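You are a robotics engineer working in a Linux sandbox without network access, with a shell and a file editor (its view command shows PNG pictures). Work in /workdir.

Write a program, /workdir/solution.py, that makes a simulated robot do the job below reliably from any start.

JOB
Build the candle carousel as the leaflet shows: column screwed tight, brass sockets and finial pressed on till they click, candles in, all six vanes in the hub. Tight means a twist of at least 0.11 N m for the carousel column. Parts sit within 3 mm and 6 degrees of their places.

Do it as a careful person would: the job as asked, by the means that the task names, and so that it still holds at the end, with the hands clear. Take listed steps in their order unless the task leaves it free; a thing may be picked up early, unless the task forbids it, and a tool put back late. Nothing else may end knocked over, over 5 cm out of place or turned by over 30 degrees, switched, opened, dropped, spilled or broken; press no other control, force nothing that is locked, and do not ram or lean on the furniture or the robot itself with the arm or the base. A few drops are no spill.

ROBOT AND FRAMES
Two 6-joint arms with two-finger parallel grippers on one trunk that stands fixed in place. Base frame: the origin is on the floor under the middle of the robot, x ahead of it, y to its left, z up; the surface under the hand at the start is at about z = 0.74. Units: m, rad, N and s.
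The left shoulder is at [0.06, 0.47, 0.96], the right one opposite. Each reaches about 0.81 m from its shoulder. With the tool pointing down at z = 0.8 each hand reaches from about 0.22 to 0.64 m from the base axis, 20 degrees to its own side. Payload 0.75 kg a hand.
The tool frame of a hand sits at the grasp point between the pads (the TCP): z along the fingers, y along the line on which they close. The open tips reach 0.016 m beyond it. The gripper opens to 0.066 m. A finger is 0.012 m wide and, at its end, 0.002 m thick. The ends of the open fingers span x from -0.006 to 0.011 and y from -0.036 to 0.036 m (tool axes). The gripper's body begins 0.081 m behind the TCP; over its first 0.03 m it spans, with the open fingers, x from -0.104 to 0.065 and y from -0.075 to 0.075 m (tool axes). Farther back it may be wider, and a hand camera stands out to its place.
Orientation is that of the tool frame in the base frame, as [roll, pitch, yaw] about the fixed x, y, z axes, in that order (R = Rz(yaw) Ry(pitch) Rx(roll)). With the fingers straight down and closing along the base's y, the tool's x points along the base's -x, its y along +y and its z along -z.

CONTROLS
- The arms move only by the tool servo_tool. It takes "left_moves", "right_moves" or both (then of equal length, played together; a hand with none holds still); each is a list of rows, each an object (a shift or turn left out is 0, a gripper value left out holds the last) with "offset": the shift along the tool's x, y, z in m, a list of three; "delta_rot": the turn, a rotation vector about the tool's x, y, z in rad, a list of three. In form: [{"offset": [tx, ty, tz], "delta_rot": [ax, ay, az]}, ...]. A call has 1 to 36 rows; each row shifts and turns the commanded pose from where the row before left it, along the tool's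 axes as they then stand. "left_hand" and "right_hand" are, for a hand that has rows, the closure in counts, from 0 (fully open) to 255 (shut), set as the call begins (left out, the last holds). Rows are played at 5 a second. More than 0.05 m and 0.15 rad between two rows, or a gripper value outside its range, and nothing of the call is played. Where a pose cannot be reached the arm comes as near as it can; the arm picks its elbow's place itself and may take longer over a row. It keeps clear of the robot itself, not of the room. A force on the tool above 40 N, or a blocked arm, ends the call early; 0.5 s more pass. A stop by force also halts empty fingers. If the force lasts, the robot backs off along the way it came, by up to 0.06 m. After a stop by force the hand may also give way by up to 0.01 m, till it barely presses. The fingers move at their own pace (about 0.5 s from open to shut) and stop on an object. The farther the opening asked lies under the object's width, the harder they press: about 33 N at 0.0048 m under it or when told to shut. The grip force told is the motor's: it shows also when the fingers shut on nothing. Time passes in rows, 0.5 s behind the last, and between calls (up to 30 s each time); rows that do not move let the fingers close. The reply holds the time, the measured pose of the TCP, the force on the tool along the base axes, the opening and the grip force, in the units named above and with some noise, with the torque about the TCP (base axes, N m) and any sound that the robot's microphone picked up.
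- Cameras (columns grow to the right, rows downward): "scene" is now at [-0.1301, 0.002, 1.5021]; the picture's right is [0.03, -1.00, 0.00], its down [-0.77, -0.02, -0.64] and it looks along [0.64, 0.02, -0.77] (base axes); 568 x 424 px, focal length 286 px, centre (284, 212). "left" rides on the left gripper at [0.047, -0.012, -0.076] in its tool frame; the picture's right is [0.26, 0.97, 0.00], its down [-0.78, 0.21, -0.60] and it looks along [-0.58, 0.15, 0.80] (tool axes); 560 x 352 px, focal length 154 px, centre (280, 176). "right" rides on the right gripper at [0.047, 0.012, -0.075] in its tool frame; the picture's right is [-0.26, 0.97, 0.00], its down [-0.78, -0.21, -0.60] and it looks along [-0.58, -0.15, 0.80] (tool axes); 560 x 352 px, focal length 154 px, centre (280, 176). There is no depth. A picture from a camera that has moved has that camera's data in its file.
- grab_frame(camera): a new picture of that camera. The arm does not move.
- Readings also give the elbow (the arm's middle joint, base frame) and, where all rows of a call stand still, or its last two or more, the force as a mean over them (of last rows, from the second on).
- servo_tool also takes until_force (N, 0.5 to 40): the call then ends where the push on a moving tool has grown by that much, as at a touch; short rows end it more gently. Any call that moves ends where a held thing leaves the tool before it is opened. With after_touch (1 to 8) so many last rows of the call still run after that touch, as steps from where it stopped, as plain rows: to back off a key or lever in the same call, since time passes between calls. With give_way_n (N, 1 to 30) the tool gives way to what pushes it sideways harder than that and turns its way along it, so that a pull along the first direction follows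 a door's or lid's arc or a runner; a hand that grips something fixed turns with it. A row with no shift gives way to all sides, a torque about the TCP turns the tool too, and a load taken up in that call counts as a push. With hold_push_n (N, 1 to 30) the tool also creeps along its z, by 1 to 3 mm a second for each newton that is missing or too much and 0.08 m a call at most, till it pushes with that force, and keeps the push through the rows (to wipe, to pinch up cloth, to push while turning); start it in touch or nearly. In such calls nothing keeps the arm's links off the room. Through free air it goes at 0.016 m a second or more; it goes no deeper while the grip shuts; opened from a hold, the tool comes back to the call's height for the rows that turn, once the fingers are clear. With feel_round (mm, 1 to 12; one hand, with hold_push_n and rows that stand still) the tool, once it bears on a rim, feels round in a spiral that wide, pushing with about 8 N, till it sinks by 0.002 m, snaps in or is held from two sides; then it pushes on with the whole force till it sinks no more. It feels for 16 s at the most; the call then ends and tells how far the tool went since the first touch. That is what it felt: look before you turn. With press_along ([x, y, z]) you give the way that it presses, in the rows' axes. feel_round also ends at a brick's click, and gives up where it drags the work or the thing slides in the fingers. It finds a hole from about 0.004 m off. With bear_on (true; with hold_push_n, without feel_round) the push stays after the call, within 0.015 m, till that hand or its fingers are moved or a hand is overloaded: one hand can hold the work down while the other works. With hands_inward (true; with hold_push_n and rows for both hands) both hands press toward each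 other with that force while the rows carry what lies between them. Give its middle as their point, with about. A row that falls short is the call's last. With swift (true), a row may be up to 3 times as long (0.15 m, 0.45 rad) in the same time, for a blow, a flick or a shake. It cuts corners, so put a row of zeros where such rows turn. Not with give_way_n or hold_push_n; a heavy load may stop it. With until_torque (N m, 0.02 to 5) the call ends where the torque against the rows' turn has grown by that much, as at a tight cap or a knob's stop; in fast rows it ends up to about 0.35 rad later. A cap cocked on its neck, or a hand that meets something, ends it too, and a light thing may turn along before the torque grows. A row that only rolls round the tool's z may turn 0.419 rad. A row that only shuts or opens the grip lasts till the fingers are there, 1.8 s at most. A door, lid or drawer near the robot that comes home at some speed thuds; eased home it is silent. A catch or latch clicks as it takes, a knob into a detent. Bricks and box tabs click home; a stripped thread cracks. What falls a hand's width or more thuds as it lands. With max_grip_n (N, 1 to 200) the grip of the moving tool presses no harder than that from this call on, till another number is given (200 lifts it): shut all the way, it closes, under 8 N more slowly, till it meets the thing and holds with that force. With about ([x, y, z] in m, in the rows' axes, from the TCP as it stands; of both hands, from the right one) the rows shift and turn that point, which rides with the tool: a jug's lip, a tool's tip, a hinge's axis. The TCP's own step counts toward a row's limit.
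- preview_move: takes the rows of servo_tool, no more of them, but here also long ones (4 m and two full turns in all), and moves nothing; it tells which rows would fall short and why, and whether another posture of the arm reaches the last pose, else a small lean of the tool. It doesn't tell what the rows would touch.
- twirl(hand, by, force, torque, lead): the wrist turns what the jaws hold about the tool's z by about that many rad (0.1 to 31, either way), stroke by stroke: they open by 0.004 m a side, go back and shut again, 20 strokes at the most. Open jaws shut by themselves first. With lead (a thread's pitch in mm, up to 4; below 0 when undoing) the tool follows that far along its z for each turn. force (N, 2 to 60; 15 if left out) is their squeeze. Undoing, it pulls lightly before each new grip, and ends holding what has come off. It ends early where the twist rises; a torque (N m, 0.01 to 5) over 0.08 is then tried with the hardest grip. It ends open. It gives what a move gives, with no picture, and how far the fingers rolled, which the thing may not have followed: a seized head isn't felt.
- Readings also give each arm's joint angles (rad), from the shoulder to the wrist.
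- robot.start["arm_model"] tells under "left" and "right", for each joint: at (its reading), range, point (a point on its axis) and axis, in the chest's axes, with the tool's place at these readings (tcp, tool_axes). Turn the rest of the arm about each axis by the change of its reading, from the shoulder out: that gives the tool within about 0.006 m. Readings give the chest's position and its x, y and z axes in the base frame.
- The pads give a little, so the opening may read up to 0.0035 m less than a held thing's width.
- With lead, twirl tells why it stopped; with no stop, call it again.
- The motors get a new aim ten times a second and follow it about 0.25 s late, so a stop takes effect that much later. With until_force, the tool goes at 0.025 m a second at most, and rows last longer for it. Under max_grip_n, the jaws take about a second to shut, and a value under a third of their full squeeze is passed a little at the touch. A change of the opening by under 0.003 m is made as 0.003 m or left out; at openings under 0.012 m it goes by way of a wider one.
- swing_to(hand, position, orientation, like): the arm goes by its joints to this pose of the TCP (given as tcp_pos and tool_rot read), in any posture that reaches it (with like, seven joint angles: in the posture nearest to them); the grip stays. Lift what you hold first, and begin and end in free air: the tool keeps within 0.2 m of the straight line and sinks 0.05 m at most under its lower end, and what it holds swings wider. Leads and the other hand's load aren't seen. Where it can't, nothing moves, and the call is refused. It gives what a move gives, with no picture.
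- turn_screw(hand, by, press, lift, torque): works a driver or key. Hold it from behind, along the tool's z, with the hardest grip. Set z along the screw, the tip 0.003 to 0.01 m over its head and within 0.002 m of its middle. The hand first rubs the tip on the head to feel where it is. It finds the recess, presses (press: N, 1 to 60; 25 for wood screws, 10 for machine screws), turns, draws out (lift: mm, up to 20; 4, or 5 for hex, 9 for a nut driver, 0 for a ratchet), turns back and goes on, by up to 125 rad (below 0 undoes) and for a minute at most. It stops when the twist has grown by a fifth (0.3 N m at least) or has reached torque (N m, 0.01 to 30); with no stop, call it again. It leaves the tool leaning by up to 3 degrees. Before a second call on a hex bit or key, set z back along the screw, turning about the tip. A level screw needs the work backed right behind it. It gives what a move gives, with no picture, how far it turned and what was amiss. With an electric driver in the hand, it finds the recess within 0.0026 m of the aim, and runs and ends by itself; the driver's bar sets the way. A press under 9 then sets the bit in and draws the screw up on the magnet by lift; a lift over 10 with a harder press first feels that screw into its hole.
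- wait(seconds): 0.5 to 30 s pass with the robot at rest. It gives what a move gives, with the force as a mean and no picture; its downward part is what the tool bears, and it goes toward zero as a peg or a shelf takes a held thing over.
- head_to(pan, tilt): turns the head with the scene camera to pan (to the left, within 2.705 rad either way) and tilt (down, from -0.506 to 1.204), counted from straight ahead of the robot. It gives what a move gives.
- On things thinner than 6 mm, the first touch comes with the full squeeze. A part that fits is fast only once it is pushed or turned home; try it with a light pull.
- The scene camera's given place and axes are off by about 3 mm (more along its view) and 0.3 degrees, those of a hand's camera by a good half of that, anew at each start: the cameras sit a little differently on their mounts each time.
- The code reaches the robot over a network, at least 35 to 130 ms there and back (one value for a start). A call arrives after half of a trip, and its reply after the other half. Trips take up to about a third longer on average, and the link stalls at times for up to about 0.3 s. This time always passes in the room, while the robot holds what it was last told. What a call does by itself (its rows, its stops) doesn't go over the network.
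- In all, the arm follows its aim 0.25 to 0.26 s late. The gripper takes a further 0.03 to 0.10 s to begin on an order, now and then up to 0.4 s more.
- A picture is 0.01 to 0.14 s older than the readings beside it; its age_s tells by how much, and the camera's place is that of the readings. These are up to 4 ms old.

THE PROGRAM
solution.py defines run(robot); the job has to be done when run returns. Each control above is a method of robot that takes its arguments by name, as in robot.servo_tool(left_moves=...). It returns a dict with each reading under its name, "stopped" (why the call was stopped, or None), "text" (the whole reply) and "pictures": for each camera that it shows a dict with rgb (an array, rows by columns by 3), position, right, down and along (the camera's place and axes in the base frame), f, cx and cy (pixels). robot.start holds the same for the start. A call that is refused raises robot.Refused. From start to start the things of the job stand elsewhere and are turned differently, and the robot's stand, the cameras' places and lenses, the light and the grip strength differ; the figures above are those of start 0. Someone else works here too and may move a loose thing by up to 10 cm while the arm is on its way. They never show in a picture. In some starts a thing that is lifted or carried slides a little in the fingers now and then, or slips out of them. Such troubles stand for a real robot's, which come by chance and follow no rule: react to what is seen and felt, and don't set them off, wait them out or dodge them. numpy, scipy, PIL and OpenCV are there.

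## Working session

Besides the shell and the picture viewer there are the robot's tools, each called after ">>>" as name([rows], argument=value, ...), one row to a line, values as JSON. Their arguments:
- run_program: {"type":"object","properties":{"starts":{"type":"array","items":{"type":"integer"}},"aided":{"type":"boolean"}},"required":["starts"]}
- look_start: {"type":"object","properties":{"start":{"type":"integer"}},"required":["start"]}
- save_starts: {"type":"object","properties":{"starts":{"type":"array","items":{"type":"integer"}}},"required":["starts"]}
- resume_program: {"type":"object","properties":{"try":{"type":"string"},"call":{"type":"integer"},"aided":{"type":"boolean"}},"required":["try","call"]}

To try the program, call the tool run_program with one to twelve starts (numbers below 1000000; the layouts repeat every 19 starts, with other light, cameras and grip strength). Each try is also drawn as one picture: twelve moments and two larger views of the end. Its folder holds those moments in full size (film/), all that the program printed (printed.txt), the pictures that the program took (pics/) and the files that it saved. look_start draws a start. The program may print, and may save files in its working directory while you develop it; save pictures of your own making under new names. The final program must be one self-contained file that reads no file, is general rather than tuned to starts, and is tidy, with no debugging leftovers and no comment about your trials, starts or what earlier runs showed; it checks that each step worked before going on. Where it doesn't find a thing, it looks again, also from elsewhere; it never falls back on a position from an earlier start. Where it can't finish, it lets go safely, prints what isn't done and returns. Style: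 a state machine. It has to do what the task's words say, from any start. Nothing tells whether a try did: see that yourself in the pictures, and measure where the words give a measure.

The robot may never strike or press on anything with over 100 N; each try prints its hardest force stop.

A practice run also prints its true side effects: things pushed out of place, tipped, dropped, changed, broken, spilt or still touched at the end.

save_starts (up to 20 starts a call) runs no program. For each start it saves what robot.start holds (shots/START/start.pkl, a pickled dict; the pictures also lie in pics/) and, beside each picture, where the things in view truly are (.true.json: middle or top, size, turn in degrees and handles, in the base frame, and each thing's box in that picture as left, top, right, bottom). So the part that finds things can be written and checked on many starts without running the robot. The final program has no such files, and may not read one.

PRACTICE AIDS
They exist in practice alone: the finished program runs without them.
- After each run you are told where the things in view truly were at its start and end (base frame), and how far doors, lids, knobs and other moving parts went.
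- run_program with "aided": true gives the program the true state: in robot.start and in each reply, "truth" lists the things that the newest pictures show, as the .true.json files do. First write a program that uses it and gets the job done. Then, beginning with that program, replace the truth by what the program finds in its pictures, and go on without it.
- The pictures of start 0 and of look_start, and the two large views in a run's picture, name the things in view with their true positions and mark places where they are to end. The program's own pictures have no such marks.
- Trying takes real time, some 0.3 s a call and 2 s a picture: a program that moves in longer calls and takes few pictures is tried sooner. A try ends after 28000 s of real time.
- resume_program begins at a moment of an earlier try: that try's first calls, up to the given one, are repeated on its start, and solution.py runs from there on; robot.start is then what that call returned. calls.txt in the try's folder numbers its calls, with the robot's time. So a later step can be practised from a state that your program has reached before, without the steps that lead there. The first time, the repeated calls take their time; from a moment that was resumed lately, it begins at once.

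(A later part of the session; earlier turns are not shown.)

```bash
cd /workdir/dev; cat mb_job.py
```

```text
# ---------------------------------------------------------------- building

class Fitting:
    """How a part goes home (mm): its leading point's height in its own frame, how far above its
    seat it first meets its host and comes to rest, and from how far off it still finds its way.
    A part that clicks has a ledge, at this height, for the fingertips to press on."""

    def __init__(self, lead, touch, rest, capture, ledge=0):
        self.lead, self.touch, self.rest, self.capture = lead / 1000 * EZ, touch / 1000, rest / 1000, capture / 1000
        self.ledge, self.clicks = ledge / 1000, ledge > 0


FITTING = {'column': Fitting(0, 11.5, 5, 1.3), 'socket': Fitting(0, 6.2, 0, 1.3, ledge=10.3),
           'candle': Fitting(0, 14.6, 0, 1.1), 'hub': Fitting(0, 40.3, 0, 1.8),
           'vane': Fitting(-13, 13, 0, 1.1), 'finial': Fitting(0, 10.3, 0, 1.2, ledge=21)}


class Hunch:
    """Where a hole may lie about its mark, given the places where it was not."""

    STEP = 0.00025

    def __init__(self, capture, vague):
        self.capture, self.grid = capture, (np.moveaxis(np.indices((65, 65)), 0, -1) - 32) * self.STEP
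        apart = np.sum((self.grid @ np.linalg.inv(0.0007 ** 2 * np.eye(2) + np.outer(vague, vague))) * self.grid, -1)
        self.odds = (1 + apart / 3) ** -2.5

    def best(self):
        chance = ndimage.gaussian_filter(self.odds, 0.6 * self.capture / self.STEP)
        return self.grid.reshape(-1, 2)[chance.argmax()]

    def rule_out(self, place):
        self.odds *= 1 - 0.9 / (1 + (norm(self.grid - place) / self.capture) ** 6)


class Builder:
    """The state machine. Each state is a method that gives the next state."""

    HOVER = 0.004

    def __init__(self, robot):
        self.rng = np.random.default_rng(0)
        self.body = Body(robot, self.rng)
        self.bench, self.planner = Bench(self.body, self.rng), Planner(self.body.rig, self.body.gripper, self.rng)
        self.model, self.sited, self.tight, self.doubt = None, False, False, False
        self.part = self.slot = self.leg = self.arm = self.stand = None
        self.ghost, self.cleared, self.views = [], [], []
        self.last_seen, self.searches, self.attempts = None, 0, collections.Counter()

    def run(self, state=None):
        state = state or self.survey
        for step in itertools.count():
            checkpoint(self, state)  #dev
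            self.attempts[state.__name__] += 1
            if self.attempts[state.__name__] > 18 or step > 900:
                state = self.finish
            try:
                state = state()
            except (Trouble, self.body.robot.Refused) as trouble:
                print(f'{state.__name__}: {trouble}')
                log('TROUBLE', trouble)  #dev
                state = None if state == self.finish else self.recover
            if state is None:
                break
        undone = [part.kind for part in self.bench.free_slots()]
        undone += [] if self.tight else ['tightening the column']
        print('Not done: ' + ', '.join(undone) if undone else 'The carousel is built.')

    def progress(self):
        self.attempts.clear()
        return self.choose

    # ---- deciding

    def survey(self):
        for arm in self.body.arms.values():
            arm.resync()
            arm.follow(arm.sweep(arm.goal, self.body.waiting_posture(arm)), opening=0.03)
        self.bench.survey()
        return self.choose

    def seek(self):
        """Look for missing parts: first where one was last seen, then all over the table."""
        self.searches += 1
        if self.last_seen is not None and self.searches < 3:
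            self.bench.seek(self.last_seen, 0.06 + 0.06 * self.searches, 5)
        else:
            self.bench.seek(self.bench.mat.T[:3, 3], 1.0, 12)
        return self.finish if self.bench.missing() and self.searches > 5 else self.choose

    def choose_site(self):
        """Pick a place on the mat for the foot where one arm reaches all round the carousel."""
        bench = self.bench
        places = apply(bench.mat.T, box(np.linspace(-0.085, 0.075, 17), np.arange(-0.21, 0.021, 0.01), (0,)))

        def distances(thing):
            return cKDTree(apply(thing.T, thing.shape.skin)[:, :2]).query(places[:, :2])[0]

        places = places[np.min([distances(thing) for thing in bench.fixtures], 0) > 0.1]
        loose = np.array([thing.middle for thing in bench.loose])
        crowd = sum(np.clip(((0.18 if thing.kind == 'vane' else 0.135) - distances(thing)) / 0.035, 0, 1) for thing in bench.loose)
        options = []
        for arm in self.body.arms.values():
            away = (places - arm.chain.shoulder)[:, :2]
            far = np.clip((norm((loose - arm.chain.shoulder)[:, :2]) - 0.58) / 0.08, 0, 1).sum()
            cost = (np.maximum(norm(away) - 0.49, 0) / 0.03) ** 2 + crowd + 0.7 * far + 3 * norm(places - bench.foot.T[:3, 3])
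            options += zip(cost, shift(places) @ turn(2, np.arctan2(away[:, 1], away[:, 0])))
        space = Space(self.body.gripper, bench.mat, bench.fixtures)
        for _, T in sorted(options, key=lambda option: option[0]):
            if self.planner.plan(bench.foot, T, space):
                log('site', mm(apply(inv(bench.mat.T), T[:3, 3])), [round(norm((T[:3, 3] - a.chain.shoulder)[:2]), 3) for a in self.body.arms.values()])  #dev
                self.model = carousel(T)
                return self.choose
        raise Trouble('the foot is out of reach')

    def room_to_be(self):
        """The room around the part in hand, with the carousel as it will stand when its turn comes."""
        return Space(self.body.gripper, self.bench.mat, self.bench.things(self.part) + self.ghost)

    def plan(self, favour=None, rough=False):
        here = self.bench.space(self.part)
        self.leg = self.planner.plan(self.part, self.slot.T, here, self.room_to_be() if self.ghost else None, favour)
        if rough and self.leg is None:
            self.leg = self.planner.rough_plan(self.part, here, favour)
        if self.leg:
            self.arm = self.body.arms[self.leg.hand]
        log('plan', self.part.kind, 'aside' if self.ghost else '', describe(self))  #dev
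        return self.leg is not None

    def in_the_way(self, part):
        """Sets up the moving of a part if the carousel would cover it or keep the hand from it."""
        centre = self.model[0].T[:3, 3]
        rank = sum(norm(other.middle - centre) < norm(part.middle - centre) for other in self.bench.loose if other.kind == part.kind)
        self.part, self.slot = part, [slot for slot in self.model if slot.kind == part.kind][rank]
        self.ghost = self.model[:self.model.index(self.slot)]
        distance = norm((apply(part.T, part.shape.skin) - centre)[:, :2]).min()
        if distance < 0.1 or distance > 0.3:
            return distance < 0.1
        spaces = [Space(self.body.gripper, self.bench.mat, self.bench.fixtures + ghost) for ghost in (self.ghost, [])]
        with_it = self.planner.plan(part, self.slot.T, spaces[0])
        without = with_it and with_it.cost > 3 and self.planner.plan(part, self.slot.T, spaces[1])
        return not with_it or bool(without) and with_it.cost > without.cost + 3

    def clear_site(self):
        """Set aside what is in the way, then bring the foot to its site."""
        for part in self.bench.loose:
            if part not in self.cleared:
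                if not self.in_the_way(part):
                    self.cleared.append(part)
                elif self.plan(rough=True):
                    return self.approach
        self.part, self.slot, self.ghost = self.bench.foot, self.model[0], []
        return self.approach if self.plan() else self.choose_site

    def choose(self):
        """Decide what comes next in the leaflet's order."""
        bench = self.bench
        slots = bench.free_slots()
        parts = [part for part in bench.loose if slots and part.kind == slots[0].kind]
        self.tight &= bench.parts[1] in bench.built
        if self.doubt or self.tight and not slots:
            return self.inspect
        if bench.missing() and (self.searches < 3 or not parts):
            return self.seek
        if not self.sited:
            return self.clear_site if self.model else self.choose_site
        if not self.tight and bench.parts[1] in bench.built:
            return self.screw
        near = min((arm.chain.shoulder for arm in self.body.arms.values()), key=lambda p: norm(p - bench.foot.middle))
        slots = sorted((slot for slot in slots if slot.kind == slots[0].kind), key=lambda slot: -norm(slot.middle - near))
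        parts.sort(key=lambda part: (part is not self.part) * norm(part.middle - bench.foot.middle))
        self.ghost = []
        for rough, self.slot, self.part in itertools.product((False, True), slots[:2], parts):
            if self.plan(rough=rough):
                return self.approach
        raise Trouble(f'no way to take a {self.slot.kind}')

    # ---- taking

    def approach(self):
        """Look at the part from close by, and plan its grip anew on what is seen."""
        bench, arm, part, before = self.bench, self.arm, self.part, self.part.T @ self.leg.grip
        space = bench.space()
        marks = apply(before, Gripper.TIP + box(*[(-0.012, 0.012)] * 2, (-0.005,)))
        self.views = self.body.look_from(arm, glances(arm, space, before @ shift(0, 0, -0.03), marks, 3, self.rng), space)
        if not self.views:
            raise Trouble('no room to look at it')
        if not bench.refit(part, self.views):
            return self.lose(part.middle)
        if not self.plan(before, rough=part is not bench.foot):
            return self.choose
        move = inv(before) @ part.T @ self.leg.grip
        alike_ = self.arm is arm and norm(move[:3, 3]) < 0.025 and norm(rotvec(move)) < 0.7
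        return self.grasp if alike_ or self.attempts['approach'] % 3 == 0 else self.approach

    def lose(self, place):
        """The part is not where it was thought to be."""
        self.last_seen, self.searches = place, 0
        if self.part is self.bench.foot:
            self.bench.built[:1], self.doubt = [self.part], True
        elif self.part in self.bench.loose:
            self.bench.loose.remove(self.part)
        return self.choose

    def grasp(self):
        bench, arm, part, leg = self.bench, self.arm, self.part, self.leg
        tool = part.T @ leg.grip
        self.body.travel(arm, arm.chain.inverse(tool @ shift(0, 0, -Planner.BACK)), bench.space(), opening=leg.opening)
        arm.ease(tool @ shift(0, 0, -0.02), tool @ shift(0, 0, -0.008))
        view = arm.look()
        fit = refine(part.shape, part.T, self.views + [view], bench.around(part), reach=(2, 1.5, 1.2), spread=(0.002, 0.015))
        own = refine(part.shape, fit.T, [view], bench.around(part), reach=(1.5,), spread=(1e-4, 0.002))
        log('close', round(fit.score, 2), round(own.score, 2), change(part.T, fit.T, part.shape))  #dev
        note('close', [view], [(part.shape, fit.T)])  #dev
        if own.score < 0.3 and own.seen > 15:
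            arm.glide(tool @ shift(0, 0, -Planner.BACK))
            return self.approach
        T = fit.T
        miss = arm.settle(T @ leg.grip, within=(0.001, 0.001, 0.025), tries=6)
        planned, held = inv(leg.grip), inv(arm.T) @ T
        arm.rest(6, opening=0, max_grip_n=HANDLING[part.kind].squeeze)
        log('shut', mm(miss[:3]), 'width', mm(arm.opening), mm(leg.width))  #dev
        if arm.empty or not (leg.rough or -0.004 < arm.opening - leg.width < 0.0015):
            raise Trouble(f'the fingers did not close on the {part.kind} as meant')
        x, _, z = apply(held @ leg.grip, Gripper.TIP)
        arm.load = part.shape, shift(x, 0, z) @ turn(1, rotvec(held @ leg.grip)[1]) @ shift(-Gripper.TIP) @ planned
        arm.pace, arm.heard = HANDLING[part.kind].pace, ''
        (bench.built if part is bench.foot else bench.loose).remove(part)
        if part.kind in RACK_PLACES:
            for drawn in shift(0, 0, np.array([0.005, 0.011, 0.018])) @ arm.T:
                arm.settle(drawn, held[:3, 3], (0.0015, 0.0025, 0.04), tries=2)
        arm.glide(shift(0, 0, HANDLING[part.kind].rise) @ T @ leg.grip, 0.008, rest=2)
        self.check_grip(arm.look())
        return self.mount if leg.final and part is not bench.foot else self.set_down

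    def check_grip(self, view, least=0.0):
        """Follow any sliding of the held part between the fingers, beyond a least distance. Gives its turn."""
        arm, (shape, held) = self.arm, self.arm.load
        if arm.empty:
            raise Trouble(f'the {self.part.kind} has left the fingers')
        lens = copy.copy(view)
        lens.T, lens.hiders = arm.seat, []
        fit = find_held(shape, held, lens, -arm.T[2, :3])
        log('held', round(fit.score, 2), round(fit.seen), change(held, fit.T, shape), 'w', mm(arm.opening), truth(Thing(self.part.kind, arm.T @ fit.T)))  #dev
        note('held', [lens], [(shape, fit.T), (shape, held)])  #dev
        if fit.score > 0.35 and norm(apply(fit.T, shape.corners) - apply(held, shape.corners)).max() > least:
            arm.load = shape, fit.T
        return norm(rotvec(arm.load[1] @ inv(held)))

    # ---- putting

    def let_go(self):
        arm = self.arm
        arm.nudge(np.zeros(6), rest=1)
        T = arm.T @ arm.load[1]
        arm.rest(4, opening=self.leg.opening, max_grip_n=200)
        arm.load = None
        return T

    def back_off(self):
        self.arm.glide(self.arm.T @ shift(0, 0, -Planner.BACK), 0.01)

    def set_down(self):
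        """Put the held part on the mat: where it was planned, else wherever there is room."""
        bench, arm, part, leg = self.bench, self.arm, self.part, self.leg
        space = bench.space()
        target = None if leg.target is None else self.planner.target(part.kind, arm, leg, space, leg.target[None])
        if target is None and part is not bench.foot:
            target = self.planner.spot(part, arm, leg, self.room_to_be())
        if target is None:
            target = part.T
        self.body.travel(arm, arm.chain.inverse(shift(0, 0, HANDLING[part.kind].rise) @ target @ inv(arm.load[1])), space, rest=2)
        self.check_grip(arm.look())
        tool = target @ inv(arm.load[1])
        arm.ease(shift(0, 0, 0.011) @ tool, shift(0, 0, 0.004) @ tool)
        arm.settle(shift(0, 0, 0.003) @ tool, within=(0.004, 0.002, 0.025), tries=4)
        end = arm.sink(Gripper.TIP, apply(tool, Gripper.TIP)[2] - 0.0005)
        log('down', mm(end - apply(tool, Gripper.TIP)))  #dev
        part.place = shift(*(self.let_go()[:2, 3] - target[:2, 3]), 0) @ target
        (bench.built if part is bench.foot else bench.loose).insert(0, part)
        self.back_off()
        if part is bench.foot:
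            self.sited = leg.target is not None
            return self.progress()
        return self.progress() if self.ghost and not leg.rough else self.choose

    def aim(self, space):
        """The pose in which the held part is to be mounted: in its slot, else in another free one. None if there is none."""
        bench, order = self.bench, self.slot.shape.order or 48
        for self.slot in [self.slot] + [slot for slot in bench.parts if slot.kind == self.slot.kind]:
            if self.slot in bench.built or self.slot.host not in bench.built:
                continue
            goal = self.planner.target(self.slot.kind, self.arm, self.leg, space, self.slot.T @ turn(2, 2 * np.pi * np.arange(order) / order))
            if goal is not None:
                return goal
        return None

    def mount(self):
        """Find the held part's place by sight, then feel for it."""
        bench, arm, fitting = self.bench, self.arm, FITTING[self.slot.kind]
        space, rise = bench.space(), shift(0, 0, HANDLING[self.slot.kind].rise)
        goal = self.aim(space)
        if goal is None or self.attempts['mount'] % 4 == 0:
            self.leg.target = None
            return self.set_down
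        marks = apply(goal, fitting.lead + fitting.touch * EZ + ring(0.009, 0, 6))
        views = self.body.look_from(arm, glances(arm, space, rise @ goal @ inv(arm.load[1]), marks, 3, self.rng), space)
        if not views:
            raise Trouble('no room to look at its place')
        self.check_grip(views[-1])
        if not bench.refit_built(self.slot.host, views) or bench.shows(self.slot, views):
            bench.refind_carousel()
            return self.mount
        if norm(apply(goal, self.slot.shape.middle) - self.slot.middle) > 0.012:
            return self.mount
        goal = alike(self.slot.T, goal, self.slot.shape.order)
        self.body.travel(arm, arm.chain.inverse(rise @ goal @ inv(arm.load[1])), bench.space())
        if self.feel_for(goal):
            return self.release
        arm.glide(shift(0, 0, rise[2, 3] - fitting.touch - self.HOVER) @ arm.T, 0.01)
        return self.mount

    def feel_for(self, goal):
        """Lower the held part at one likely spot after another till it goes in; false if it has not."""
        arm, slot, fitting = self.arm, self.slot, FITTING[self.slot.kind]
        lever = norm(apply(arm.load[1], fitting.lead) - Gripper.TIP)
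        hunch = Hunch(fitting.capture, np.cross(arm.T[:3, 1], EZ)[:2] * (0.0005 + 0.012 * lever))
        arm.ease(shift(0, 0, fitting.touch + 0.008) @ goal @ inv(arm.load[1]))
        for _ in range(5):
            tool, point, aim = goal @ inv(arm.load[1]), apply(arm.load[1], fitting.lead), np.r_[hunch.best(), fitting.touch]
            mark, way = apply(goal, fitting.lead), arm.rates(point)[:3, 1]
            arm.settle(shift(aim + self.HOVER * way / way[2]) @ tool, point)
            reached = arm.sink(point, mark[2] + fitting.touch - 0.0045, self.HOVER + 0.0025) - mark
            log('peck', mm(aim[:2]), mm(reached), 'tool', mm(reached * [1, 1, 0] @ tool[:3, :3]))  #dev
            if (self.press_home if slot.kind == 'socket' else self.slide_home)(shift(*reached[:2], 0) @ goal, reached[2]):
                return True
            hunch.rule_out(reached[:2])
            arm.glide(shift(*reached[:2], fitting.touch + 0.006) @ goal @ inv(arm.load[1]), 0.006, rest=2)
            view = arm.look()
            if self.check_grip(view, 0.0012) > 0.07:
                break
            if slot.kind == 'vane':
                self.bench.follow_spin(slot.host, view)
                goal = slot.T
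        return False

    def slide_home(self, goal, height):
        """Take a part that has come down to this height on to its seat; false if it has not found its way."""
        arm, fitting = self.arm, FITTING[self.slot.kind]
        tool, point, seat = goal @ inv(arm.load[1]), apply(arm.load[1], fitting.lead), apply(goal, fitting.lead)[2]
        if height > fitting.touch - 0.003:
            return False
        while height > fitting.rest + 0.007:
            level = max(height - 0.008, fitting.rest + 0.004)
            arm.settle(shift(0, 0, level) @ tool, point, (0.001, 0.002, 0.03), tries=2)
            height = apply(arm.T, point)[2] - seat
            log('slide', mm(level), mm(apply(arm.T, point) - apply(tool, point)), arm.force)  #dev
            if height > level + 0.005:
                break
        height = arm.sink(point, seat + fitting.rest - 0.001)[2] - seat
        log('sunk', mm(height), arm.force)  #dev
        return fitting.clicks or height < fitting.touch - 0.005

    def press_home(self, goal, _):
        """Let the fingertips slide down on to a socket's flange, and press; false if it stays on top of its pin."""
        arm, (shape, held), ledge = self.arm, self.arm.load, FITTING['socket'].ledge * EZ
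        arm.rest(2, max_grip_n=6)
        arm.press(apply(goal @ inv(held), Gripper.TIP) * [1, 1, 0] + apply(goal, ledge) * EZ, 30)
        if arm.heard or apply(arm.T, Gripper.TIP)[2] < apply(goal, ledge)[2] + 0.0025:
            return True
        arm.rest(4, max_grip_n=200)
        arm.load = shape, shift((Gripper.TIP - apply(held, ledge)) * EZ) @ held
        return False

    def release(self):
        slot, foot = self.slot, self.bench.foot
        self.bench.built.append(slot)
        T = self.let_go()
        if slot.kind == 'hub':
            slot.place = alike(slot.place, inv(slot.host.T) @ T, 0)
        if self.arm.heard:
            foot.place = shift(*(T[:2, 3] - slot.T[:2, 3]), 0) @ foot.T
        self.back_off()
        self.stand = self.arm.T
        return self.check

    def check(self):
        """See that the part stays in its place with the fingers off."""
        bench, arm, slot, fitting = self.bench, self.arm, self.slot, FITTING[self.slot.kind]
        space = bench.space()
        views = self.body.look_from(arm, glances(arm, space, self.stand, apply(slot.T, slot.shape.probes[0][::6]), 2, self.rng), space)
        views = views or [arm.look()]
        if slot.kind not in ('column', 'finial'):
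            bench.refit_built(slot if slot.kind == 'hub' else slot.host, views)
        expected = shift(0, 0, fitting.rest) @ slot.T
        fit = max((refine(slot.shape, shift(0, 0, height) @ expected, views, bench.around(slot), reach=(4, 3, 2, 1.5, 1.2), spread=(0.003, 0.06))
                   for height in np.arange(0, fitting.touch - fitting.rest, 0.004)), key=lambda fit: fit.score - 5 * fit.T[2, 3])
        log('check', slot.kind, round(fit.score, 2), round(fit.seen), change(expected, fit.T, slot.shape), arm.heard, truth(slot))  #dev
        note('check', views, [(slot.shape, fit.T)])  #dev
        self.part, off = Thing(slot.kind, fit.T), fit.T[:3, 3] - expected[:3, 3]
        if arm.heard and fitting.clicks:
            return self.progress()
        if fit.score > 0.3 and norm(off[:2]) < 0.004:
            if off[2] < 0.0022 and (self.attempts['reseat'] > 1 or not fitting.clicks):
                return self.progress()
            if self.attempts['check'] % 3:
                return self.reseat
            bench.built.remove(slot)
            bench.loose.append(self.part)
            return self.choose
        count = len(bench.built)
        bench.refind_carousel()
        if len(bench.built) < count:
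            return self.lose(slot.middle)
        return self.check if slot in bench.built and self.attempts['check'] % 3 else self.progress()

    def reseat(self):
        """Press home a part that sits high or askew in its place."""
        arm, slot, leg, fitting = self.arm, self.slot, self.leg, FITTING[self.slot.kind]
        order, lean = slot.shape.order or 48, unit(self.part.T[:3, 2] * [1, 1, 0])
        poses = shift(self.part.T[:3, 3] - slot.T[:3, 3]) @ slot.T @ turn(2, 2 * np.pi * np.arange(order) / order)
        T = self.planner.target(slot.kind, arm, leg, self.bench.space(slot), poses, -0.3 * abs((poses @ leg.grip)[:, :3, 1] @ lean))
        if T is None:
            raise Trouble(f'no room to press the {slot.kind}')
        tool, opening = T @ leg.grip, leg.opening
        if slot.kind == 'finial':
            tool, opening = shift(0, 0, T[2, 3] + fitting.ledge + 0.003 - apply(tool, Gripper.TIP)[2]) @ tool, 0.009
        self.body.travel(arm, arm.chain.inverse(tool @ shift(0, 0, -Planner.BACK)), self.bench.space(), opening=opening)
        arm.ease(tool @ shift(0, 0, -0.02), tool @ shift(0, 0, -0.008))
        arm.settle(tool, within=(0.0006, 0.001, 0.02))
        if slot.kind != 'finial':
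            arm.rest(8, opening=0, max_grip_n=6)
        log('reseat', mm(arm.opening), abs(tool[:3, 1] @ lean), truth(slot))  #dev
        arm.press(apply(tool, Gripper.TIP), 30 if fitting.clicks else 7)
        arm.rest(4, opening=leg.opening, max_grip_n=200)
        self.back_off()
        return self.check

    # ---- screwing

    def screw(self):
        """Turn the column down from above, stroke by stroke, till the twist has risen and stays up."""
        bench, column = self.bench, self.bench.parts[1]
        arm = self.arm = min(self.body.arms.values(), key=lambda arm: norm(arm.chain.shoulder - column.middle))
        space, side = bench.space(), arm.chain.side

        def grip(height, roll):
            q = arm.chain.inverse(column.T @ hand_pose(height * EZ))
            return arm.chain.forward(np.r_[q[:5], side * roll])

        above = grip(0.215, -2.6)
        views = self.body.look_from(arm, glances(arm, space, above, apply(column.T, ring(0.012, 0.12, 6)), 3, self.rng), space)
        fit = refine(column.shape, shift(0, 0, 0.003) @ column.T, views, bench.around(column), reach=(6, 4, 3, 2, 1.5, 1.2),
                     spread=(0.004, 0.004, 0.004, 0.02, 0.02, 0.1))
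        log('column', round(fit.score, 2), change(column.T, fit.T, column.shape))  #dev
        note('column', views, [(column.shape, fit.T)])  #dev
        if fit.score < 0.35:
            bench.refind_carousel()
            return self.screw
        bench.foot.place = shift(*(fit.T[:2, 3] - column.T[:2, 3]), 0) @ bench.foot.T
        self.body.travel(arm, arm.chain.inverse(above), space, opening=0.046)
        height, twists = 0.11 + fit.T[2, 3] - column.T[2, 3], [0.03]
        arm.ease(grip(height + 0.05, -2.6), grip(height + 0.025, -2.6), grip(height + 0.003, -2.6))
        for stroke in range(9):
            arm.settle(grip(height, -2.6), np.zeros(3), (0.0007, 0.002, 0.02))
            arm.rest(6, opening=0, max_grip_n=24 if stroke < 6 else 200)
            if not 0.018 < arm.opening < 0.029:
                raise Trouble('the fingers did not close on the column')
            roll, high = -2.6, 0
            while roll < 2.79 and high < 3:
                roll = min(2.8, roll + (0.25 if high else 0.6 if stroke > 2 else 1.35))
                height = arm.T[2, 3] - column.T[2, 3]
                arm.roll(grip(height, roll), 6)
                twist = (arm.reply[arm.hand + '_wrist_torque'][2] + arm.rest()[arm.hand + '_wrist_torque'][2]) / 2
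                rise = twist - min(np.median(twists), 0.05)
                high = 3 if rise > 0.22 else high + 1 if rise > 0.13 else 0
                twists.append(twist)
            log('stroke', stroke, mm(height), mm(arm.opening), mm(arm.T[:2, 3] - column.T[:2, 3]), np.round(twists[-9:], 2))  #dev
            arm.nudge(np.zeros(6), rest=1)
            arm.rest(3, opening=0.044)
            self.tight = high == 3
            if self.tight:
                break
            height = max(0.11, height)
            arm.follow(arm.sweep(arm.goal, arm.chain.inverse(grip(height + 0.002, -2.6))))
            arm.resync()
        arm.glide(shift(0, 0, 0.1) @ arm.T, 0.015)
        bench.refind_carousel()
        return self.progress() if self.tight else self.choose

    # ---- ending

    def inspect(self):
        """See that everything is still on the carousel."""
        self.doubt, count = False, len(self.bench.built)
        self.bench.refind_carousel()
        if len(self.bench.built) < count:
            self.last_seen, self.searches = self.bench.foot.middle, 0
        return self.finish if self.tight and not self.bench.free_slots() else self.choose

    def recover(self):
        """After a mishap: get clear, and carry on with the part if it is still held."""
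        arm, self.doubt = self.body.busy, self.sited
        if arm is None or self.model is None and not self.bench.loose:
            return self.choose if self.bench.loose else self.survey
        arm.resync()
        if arm.load:
            arm.rest(5, opening=0)
            final = self.leg.final and self.part is not self.bench.foot
            arrived = final and norm(apply(arm.T, arm.load[1][:3, 3]) - self.slot.T[:3, 3]) < FITTING[self.slot.kind].touch + 0.008
            if arrived and (arm.heard or arm.empty):
                return self.release
            if not arm.empty:
                with contextlib.suppress(Trouble):
                    arm.glide(shift(0, 0, 0.6 * HANDLING[self.part.kind].rise) @ arm.T, 0.01)
                arm.rest(2, max_grip_n=HANDLING[self.part.kind].squeeze)
                return self.mount if final else self.set_down
        dropped, arm.load = arm.load, None
        arm.rest(3, opening=min(max(arm.opening, self.leg.width if dropped else 0) + 0.012, Gripper.WIDEST), max_grip_n=200)
        with contextlib.suppress(Trouble):
            arm.glide(arm.T @ shift(0, 0, -0.03), 0.01)
        return self.lose(apply(arm.T, Gripper.TIP)) if dropped else self.choose

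    def finish(self):
        """Put down what is still held, and take the hand out of the way."""
        if self.arm and self.arm.load:
            self.leg.target = None
            self.set_down()
        self.body.park(self.bench.space())


def run(robot):
    Builder(robot).run()
```

```bash
cd /workdir/dev; cat m6_arm.py m7_way.py
```

```text
# -------------------------------------------------------------------- arms

class Trouble(Exception):
    """A step did not go as it was meant to."""


class Arm:
    """Moves one arm in true joint angles, allowing for reading errors and the joints' play."""

    STIFFNESS = np.array([43.0, 265.0, 227.0, 60.0, 60.0, 10.0])
    SCATTER = np.array([0.7, 3.0, 4.0, 2.0, 2.5, 2.0]) / 1000
    PLAY = np.array([[-2.3, -24.4, -13.5, -2.3, -3, -2], [2.3, -0.8, -1.5, 2.3, 3, 2]]) / 1000
    JOINT_SETS = np.array(list(itertools.product((0, 1), repeat=6)))

    def __init__(self, robot, hand, rig, gripper):
        self.robot, self.hand, self.rig, self.gripper = robot, hand, rig, gripper
        self.chain = rig.chain[hand]
        self.heading, self.lag, self.heard = np.zeros(6), np.zeros(6), ''
        self.depths, self.sample, self.load, self.pace = {}, robot.start['pictures'][hand], None, 1.0
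        self.note(robot.start)
        self.aim, self.goal = read_pose(robot.start, hand), self.q

    def note(self, reply):
        self.reply = reply
        self.heard += ''.join(word for word in ('snap', 'click') if word in reply.get('text', ''))
        self.readings = read_joints(reply, self.hand)
        self.opening = reply[self.hand + '_gripper_width']
        self.force = np.array(reply.get(self.hand + '_mean force', reply[self.hand + '_ft_force']))
        return reply

    @property
    def T(self):
        return self.chain.correction(self.readings) @ read_pose(self.reply, self.hand)

    @property
    def q(self):
        rough = self.readings + self.chain.offsets(self.readings)
        fine = self.chain.inverse_near(self.T, rough)
        return fine if np.all(abs(fine - rough) < 0.01) else rough

    @property
    def play(self):
        """The least and the most that the joints' aims can differ from them while they stay at rest."""
        return self.PLAY - np.outer([0.028, 0.006], np.eye(6)[1]) * max(np.sin(self.goal[1] + 0.2), 0)

    @property
    def empty(self):
        return self.opening < 0.004

    @property
    def seat(self):
        return self.chain.seat @ pose(self.chain.error[6:9], self.chain.error[9:12])

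    def lens(self, picture=None):
        """A view of this hand's camera that knows what the fingers now hide."""
        view = View(self.hand, picture or self.sample, self.readings, round(self.opening / 5e-4) * 5e-4)
        if view.opening not in self.depths:
            self.depths = dict(list(self.depths.items())[-5:])
            self.depths[view.opening] = self.gripper.finger_depths(view, self.seat)
        view.near = self.depths[view.opening]
        return view

    def look(self):
        view = self.lens(self.robot.grab_frame(camera=self.hand)['pictures'][self.hand])
        view.T, view.hiders = self.rig.true_camera(view), [(self.load[0], self.T @ self.load[1])] if self.load else []
        return view

    def rows(self, aims):
        """Rows that take the commanded pose through these true joint angles."""
        if not np.all(self.chain.allowed(aims, -0.05)):
            raise Trouble('a pose is out of reach')
        rows = []
        for T in self.chain.forward(aims - self.chain.offsets(aims)):
            start = self.aim
            count = int(max(norm(T[:3, 3] - start[:3, 3]) / 0.048, norm(rotvec(T @ inv(start))) / 0.147)) + 1
            for k in range(count):
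                step = inv(self.aim) @ blend(start, T, (k + 1) / count)
                offset, spin = step[:3, 3].round(4), rotvec(step).round(3)
                self.aim = self.aim @ pose(offset, spin)
                rows.append({'offset': offset.tolist(), 'delta_rot': spin.tolist()})
        return rows

    def send(self, rows, opening=None, **options):
        if opening is not None:
            options[self.hand + '_hand'] = int(np.clip(np.interp(opening, [0, 0.0015, 0.066], [255, 252, 0]), 0, 255))
        for first in range(0, len(rows), 36):
            self.note(self.robot.servo_tool(**{self.hand + '_moves': rows[first:first + 36]}, **options))
            if self.reply['stopped']:
                self.aim, self.goal = read_pose(self.reply, self.hand), self.q
                raise Trouble(self.reply['stopped'])
        return self.reply

    def rest(self, count=1, **options):
        return self.send([{'offset': [0, 0, 0]}] * count, **options)

    def follow(self, path, trim=0.0, rest=0, **options):
        """Run along true joint angles through free air, leading each joint by its play."""
        aims = []
        for q in path:
            self.heading, self.goal = np.where(abs(q - self.goal) > 0.0015, np.sign(q - self.goal), self.heading), q
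            self.lag = self.play.mean(0) + 0.45 * self.heading * np.ptp(self.play, axis=0) + trim
            aims.append(q + self.lag)
        return self.send(self.rows(np.array(aims)) + [{'offset': [0, 0, 0]}] * rest, **options)

    def line(self, A, B, step=0.02):
        """True joint angles along the straight way between two poses."""
        count = int(max(norm(B[:3, 3] - A[:3, 3]) / step, norm(rotvec(B @ inv(A))) / 0.12)) + 1
        return self.chain.inverse(np.array([blend(A, B, (k + 1) / count) for k in range(count)]))

    def sweep(self, a, b):
        """True joint angles along the straight way between two postures."""
        fine = a + np.linspace(0, 1, 41)[:, None] * (b - a)
        T = self.chain.forward(fine)
        cost = np.maximum(norm(np.diff(T[:, :3, 3], axis=0)) / 0.04, norm(rotvec(T[1:] @ inv(T[:-1]))) / 0.135)
        cost = np.r_[0, np.cumsum(np.maximum(cost, abs(b - a).max() / 40 / 0.16) + 1e-9)] / (self.pace if self.load else 1)
        count = int(cost[-1]) + 1
        return a + np.interp(np.arange(1, count + 1) / count * cost[-1], cost, np.linspace(0, 1, 41))[:, None] * (b - a)

    def glide(self, T, step=0.02, **options):
        return self.follow(self.line(self.chain.forward(self.goal), T, step), **options)

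    def ease(self, *poses):
        """Glide from pose to pose, making up each time for what was missed the time before."""
        self.anchor()
        trim = 0.0
        for T in poses:
            self.glide(T, 0.012, trim=trim, rest=2)
            trim = trim + 0.8 * np.clip(self.goal - self.q, -0.02, 0.02)

    def rates(self, point):
        """How a point of the tool frame moves and turns with each joint (6 x 6)."""
        T, moved = self.chain.forward(self.q), self.chain.forward(self.q + 1e-6 * np.eye(6))
        return np.c_[apply(moved, point) - apply(T, point), rotvec(moved @ inv(T))].T / 1e-6

    def nudge(self, change, lead=0.0, rest=2):
        """Change some joints a little; the others get aims in the middle of their play, which holds them."""
        before, heading = self.q, np.sign(change)
        self.lag = self.play.mean(0) + 0.5 * heading * np.ptp(self.play, axis=0)
        aim = before + change + self.lag + lead
        self.send(self.rows(aim[None]) + [{'offset': [0, 0, 0]}] * rest)
        self.goal, self.heading = self.q, heading
        return self.q - before

    def settle(self, T, point=Gripper.TIP, within=(0.0004, 0.0012, 0.015), tries=14):
        """Bring a point of the tool frame onto its mark at T, within (across, up, turn)."""
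        weight, leads = 1 / np.repeat(within, (2, 1, 3)), np.zeros((3, 6))
        for attempt in range(tries + 1):
            miss = np.r_[apply(T, point) - apply(self.T, point), rotvec(T @ inv(self.T))] * weight
            if max(norm(miss[:2]), abs(miss[2]), norm(miss[3:])) < 1 + 0.1 * attempt:
                break
            if norm(self.force) > 20:
                raise Trouble('the hand has met something')
            if attempt == tries:
                break
            if attempt % 5 == 4:
                self.anchor()
            J = self.rates(point) * weight[:, None] * self.SCATTER
            options = J * self.JOINT_SETS[:, None]
            across = np.swapaxes(options, 1, 2)
            changes = np.linalg.solve(across @ options + 0.003 * np.eye(6), (across @ miss)[..., None])[..., 0]
            cost = norm(changes @ J.T - miss) ** 2 + 0.003 * norm(changes) ** 2 + 0.3 * self.JOINT_SETS @ np.sum(J * J, 0)
            change = (changes * self.JOINT_SETS)[1 + cost[1:].argmin()] * self.SCATTER
            ways = np.sign(change).astype(int), np.arange(6)
            short = change - self.nudge(change, leads[ways])
            leads[ways] += 0.3 * (change != 0) * np.clip(short, -3 * self.SCATTER, 3 * self.SCATTER)
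        return miss / weight

    def sink(self, point, level, first=0.0025):
        """Lower a point of the tool frame by the shoulder alone, to a level or till it is held up. Gives its place."""
        aim = height = apply(self.T, point)[2]
        steps = itertools.chain([first], itertools.repeat(0.0025))
        while height > level + 0.0005 and height - aim < 0.003:
            aim = max(min(aim, height) - next(steps), level - 0.0031)
            self.nudge(np.eye(6)[1] * (aim - height) / self.rates(point)[2, 1])
            height = apply(self.T, point)[2]
        return apply(self.T, point)

    def lift(self, point, level):
        """Raise a point of the tool frame to a level by the shoulder alone."""
        for extra in (0.0005, 0.0015, 0.003, 0.005):
            short = level - apply(self.T, point)[2]
            if short > 0.0005:
                self.nudge(np.eye(6)[1] * (short + extra) / self.rates(point)[2, 1])

    def steer(self, aim, steps, rest):
        """Take the joints' aims evenly from where they are to new ones."""
        before = self.chain.inverse_near(self.aim, self.readings)
        before = before + self.chain.offsets(before)
        self.send(self.rows(np.linspace(before, aim, steps + 1)[1:]) + [{'offset': [0, 0, 0]}] * rest)

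    def bear(self, T, force=(0, 0, 0), point=Gripper.TIP, steps=2, rest=1):
        """Go on to T with the lag that the joints now have, bearing on a point with a force."""
        q = self.chain.inverse(T)
        rates = (apply(self.chain.forward(q + 1e-5 * np.eye(6)), point) - apply(T, point)) / 1e-5
        self.steer(q + self.lag + rates @ np.asarray(force, float) / self.STIFFNESS, steps, rest)
        self.goal = q

    def press(self, axis, most):
        """Press down harder and harder, keeping the fingertips over a point: up to a force, or less after a click."""
        T = self.T
        for force in (5, 10, 15, 20, 24, 28, 31, 34, 37, 40):
            drift = apply(self.T, Gripper.TIP) - axis
            T = shift(*(-0.6 * drift[:2]), self.T[2, 3] - T[2, 3]) @ T
            self.bear(T, -force * EZ, rest=2)
            log('press', force, mm(apply(self.T, Gripper.TIP) - axis), self.force, mm(self.opening), deg(angle_between(self.T[:3, 2], -EZ)), self.heard)  #dev
            if max(norm(self.force), 0.76 * force) > (0.7 * most if self.heard else most):
                break
        self.nudge(np.zeros(6), rest=1)

    def roll(self, T, force):
        """Turn the wrist on to a pose while bearing down with a force."""
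        q = self.chain.inverse(T)
        aim = q + self.play.mean(0)
        aim[1] = q[1] + self.play[1, 1] - force * self.rates(np.zeros(3))[2, 1] / self.STIFFNESS[1]
        self.steer(aim, 4, 2)
        self.goal = self.q

    def resync(self):
        """Start afresh from where the arm is."""
        self.goal = self.q
        q = self.q + self.play.mean(0)
        self.aim = self.chain.forward(q - self.chain.offsets(q))
        self.anchor()

    def anchor(self):
        """Set the commanded pose outright, since a long chain of relative rows lets it wander."""
        with contextlib.suppress(self.robot.Refused):
            self.note(self.robot.swing_to(hand=self.hand, position=self.aim[:3, 3].tolist(),
                                          orientation=Rotation.from_matrix(self.aim[:3, :3]).as_euler('xyz').tolist(),
                                          like=np.insert(self.readings, 2, 0).tolist()))

# ------------------------------------------------------ routes and lookouts

def strain(chain, q):
    """How awkward postures are; infinite where the arm cannot take them."""
    with np.errstate(invalid='ignore'):
        cost = (np.maximum(0, 0.9 - q[..., 2]) / 0.45) ** 2 + (np.maximum(0, 0.6 - q[..., 4]) / 0.3) ** 2 \
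            + (np.maximum(0, q[..., 4] - 1.8) / 0.3) ** 2 + 0.3 * np.maximum(0, abs(q[..., 3]) - 1.2) ** 2 \
            + (np.maximum(0, q[..., 2] - 2.4) / 0.3) ** 2 + 0.02 * q[..., 5] ** 2
        fine = chain.allowed(q, 0.04) & (q[..., 2] > 0.42) & (q[..., 4] > 0.22) & (abs(q[..., 0]) < 1.9)
    return np.where(fine, cost, np.inf)


def route(arm, space, goal, rng, slope, margin=0.022):
    """Postures to pass on a clear way to a goal posture; None if there is none.
    From the little room that there may be at its ends, the room must grow at a slope up to the margin."""
    chain, ends = arm.chain, np.array([arm.goal, goal])
    room = np.array(list(space.gaps(chain, ends, arm.opening, arm.load)))
    levers = np.array([0.55, 0.55, 0.35, 0.12, 0.2, 0.11])

    def apart(a, b):
        return norm((a[:, None] - b) * levers)

    def clear(postures):
        needs = np.minimum(margin, np.min(room + slope * apart(postures, ends), 1) - 0.003)
        return all(gap >= need for gap, need in zip(space.gaps(chain, postures, arm.opening, arm.load), needs))

    def between(a, b):
        count = int(norm((b - a) * levers) / 0.012) + 1
        return a + rng.permutation(np.arange(0.5, count))[:, None] / count * (b - a)

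    if clear(between(*ends)):
        return ends[1:]
    sizes = np.linspace(0.06, 1, 30)[:, None, None]
    raised = chain.inverse(shift(sizes * rng.uniform([-0.1, -0.1, 0.05], [0.1, 0.1, 0.25], (30, 2, 3))) @ chain.forward(ends))
    drawn_in = ends + sizes * rng.uniform([-0.35, -0.9, -0.1, 0, 0, 0], [0.35, -0.1, 0.7, 0, 0, 0], (30, 2, 6))
    vias = np.vstack([raised[np.isfinite(strain(chain, raised))], *np.clip(drawn_in, chain.LOW + 0.15, chain.HIGH - 0.05)])
    stops = np.array([*ends] + [q for q in vias if clear(q[None])])
    lengths, checked = apart(stops, stops) + 0.04, set()
    for _ in range(1500):
        before, way = csgraph.dijkstra(lengths, indices=1, return_predecessors=True)[1], [0]
        if before[0] < 0:
            break
        while way[-1] != 1:
            way.append(before[way[-1]])
        for a, b in zip(way, way[1:]):
            if (a, b) not in checked and not clear(between(stops[a], stops[b])):
                lengths[a, b] = lengths[b, a] = np.inf
                break
            checked.add((a, b))
        else:
            return stops[way[1:]]
    return None


def sight(arm, tools, targets):
    """For tool poses, the targets' offsets from the camera and whether it would see them."""
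    cameras = tools @ arm.seat
    local = apply(inv(cameras), targets)
    lens = arm.lens()
    pixels = local[..., :2] / np.maximum(local[..., 2:], 1e-3) * lens.f + lens.centre
    inside = np.all(abs(pixels - lens.centre) < lens.centre - 12, -1)
    if arm.load:
        shape, H = arm.load
        inside &= ~shape.hides(H, arm.seat[:3, 3], apply(inv(tools), targets).reshape(-1, 3)).reshape(inside.shape)
    return targets - cameras[:, None, :3, 3], inside & lens.sees(pixels, local[..., 2])


def tour(arm, postures):
    """The postures in a short order, from where the arm is."""
    order = [arm.goal]
    while postures:
        order.append(postures.pop(int(np.argmin(norm((np.array(postures) - order[-1]) * [3, 3, 2, 1, 1, 1])))))
    return order[1:]


def glances(arm, space, T, targets, count, rng):
    """Postures near a tool pose, with the tool turned the same, whose pictures fix the targets' place best."""
    tools = T @ shift(rng.uniform([-0.06, -0.06, -0.07], [0.05, 0.06, 0.0], (400, 3)))
    postures = arm.chain.inverse(tools)
    keep = strain(arm.chain, postures) < strain(arm.chain, arm.chain.inverse(T)) + 1
    postures, (offsets, seen) = postures[keep], sight(arm, tools[keep], targets)
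    way = unit(offsets.mean(1))
    gains = (seen.mean(1) ** 2 / norm(offsets.mean(1)) ** 2)[:, None, None] * (np.eye(3) - way[:, :, None] * way[:, None])
    known, chosen, free = 0.5 * np.eye(3), [], np.ones(len(postures), bool)
    while len(chosen) < count and free.any():
        best = np.where(free, np.trace(np.linalg.inv(known + gains), axis1=1, axis2=2), np.inf).argmin()
        free[best] = False
        if next(space.gaps(arm.chain, postures[best][None], arm.opening, arm.load)) > 0.016:
            free &= norm(way - way[best]) > 0.12
            known = known + gains[best]
            chosen.append(postures[best])
    return tour(arm, chosen)


def lookouts(arm, space, targets, count, rng, lowest, margin=0.03):
    """Postures whose pictures together cover the targets, in a short order."""
    chain, n = arm.chain, 2500
    aims = targets[rng.integers(len(targets), size=n)]
    radial = np.arctan2(*(aims - chain.shoulder)[:, 1::-1].T)
    tools = hand_pose(aims, radial + rng.uniform(-1, 1, n), rng.uniform(0, 0.75, n), rng.uniform(-np.pi, np.pi, n))
    rays = unit(np.c_[rng.uniform(-0.7, 0.7, n), rng.uniform(-0.9, -0.2, n), np.ones(n)]) * rng.uniform(0.17, 0.36, (n, 1))
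    tools = tools @ shift(-apply(arm.seat, rays))
    postures = chain.inverse(tools)
    keep = (strain(chain, postures) < 1.0) & (tools[:, 2, 3] > lowest)
    tools, postures = tools[keep], postures[keep]
    offsets, seen = sight(arm, tools, targets)
    detail = seen * np.maximum(0, -unit(offsets)[..., 2]) ** 2 * (0.2 / np.maximum(norm(offsets), 0.2)) ** 2
    covered, chosen, open_ = np.full(len(targets), 0.15), [], np.ones(len(tools), bool)
    while len(chosen) < count and open_.any():
        best = np.where(open_, np.sum(1 / covered - 1 / (covered + detail), 1), -1).argmax()
        open_[best] = False
        if next(space.gaps(chain, postures[best][None], arm.opening, arm.load)) >= margin:
            open_ &= norm(tools[:, :3, 3] - tools[best, :3, 3]) > 0.04
            covered += detail[best]
            chosen.append(postures[best])
    return tour(arm, chosen)


class Body:
    """Both arms. One works while the other waits out at its side."""

    def __init__(self, robot, rng):
        self.robot, self.rng, self.rig, self.gripper = robot, rng, Rig(robot.start), Gripper()
        self.arms, self.busy = {hand: Arm(robot, hand, self.rig, self.gripper) for hand in HANDS}, None

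    @staticmethod
    def waiting_posture(arm):
        return arm.chain.inverse(hand_pose([0.25, -0.66 * arm.chain.side, 1.05], -0.7 * arm.chain.side, 0.1))

    def travel(self, arm, posture, space, **options):
        if self.busy is not arm:
            self.park(space)
            arm.resync()
        self.busy = arm
        if not np.isfinite(strain(arm.chain, posture)):
            raise Trouble('a pose is out of reach')
        for slope in (0.25, 0.1, 0.03):
            stops = route(arm, space, posture, self.rng, slope)
            if stops is not None:
                if slope < 0.25: log('route slope', slope)  #dev
                path = [q for a, b in zip([arm.goal, *stops], stops) for q in [*arm.sweep(a, b), b]]
                return arm.follow(path[:-1], **options)
        raise Trouble('there is no clear way')

    def park(self, space):
        if self.busy:
            self.travel(self.busy, self.waiting_posture(self.busy), space)
            self.busy = None

    def look_from(self, arm, postures, space):
        views = []
        for posture in postures:
            self.travel(arm, posture, space, rest=2)
            views.append(arm.look())
        return views
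```

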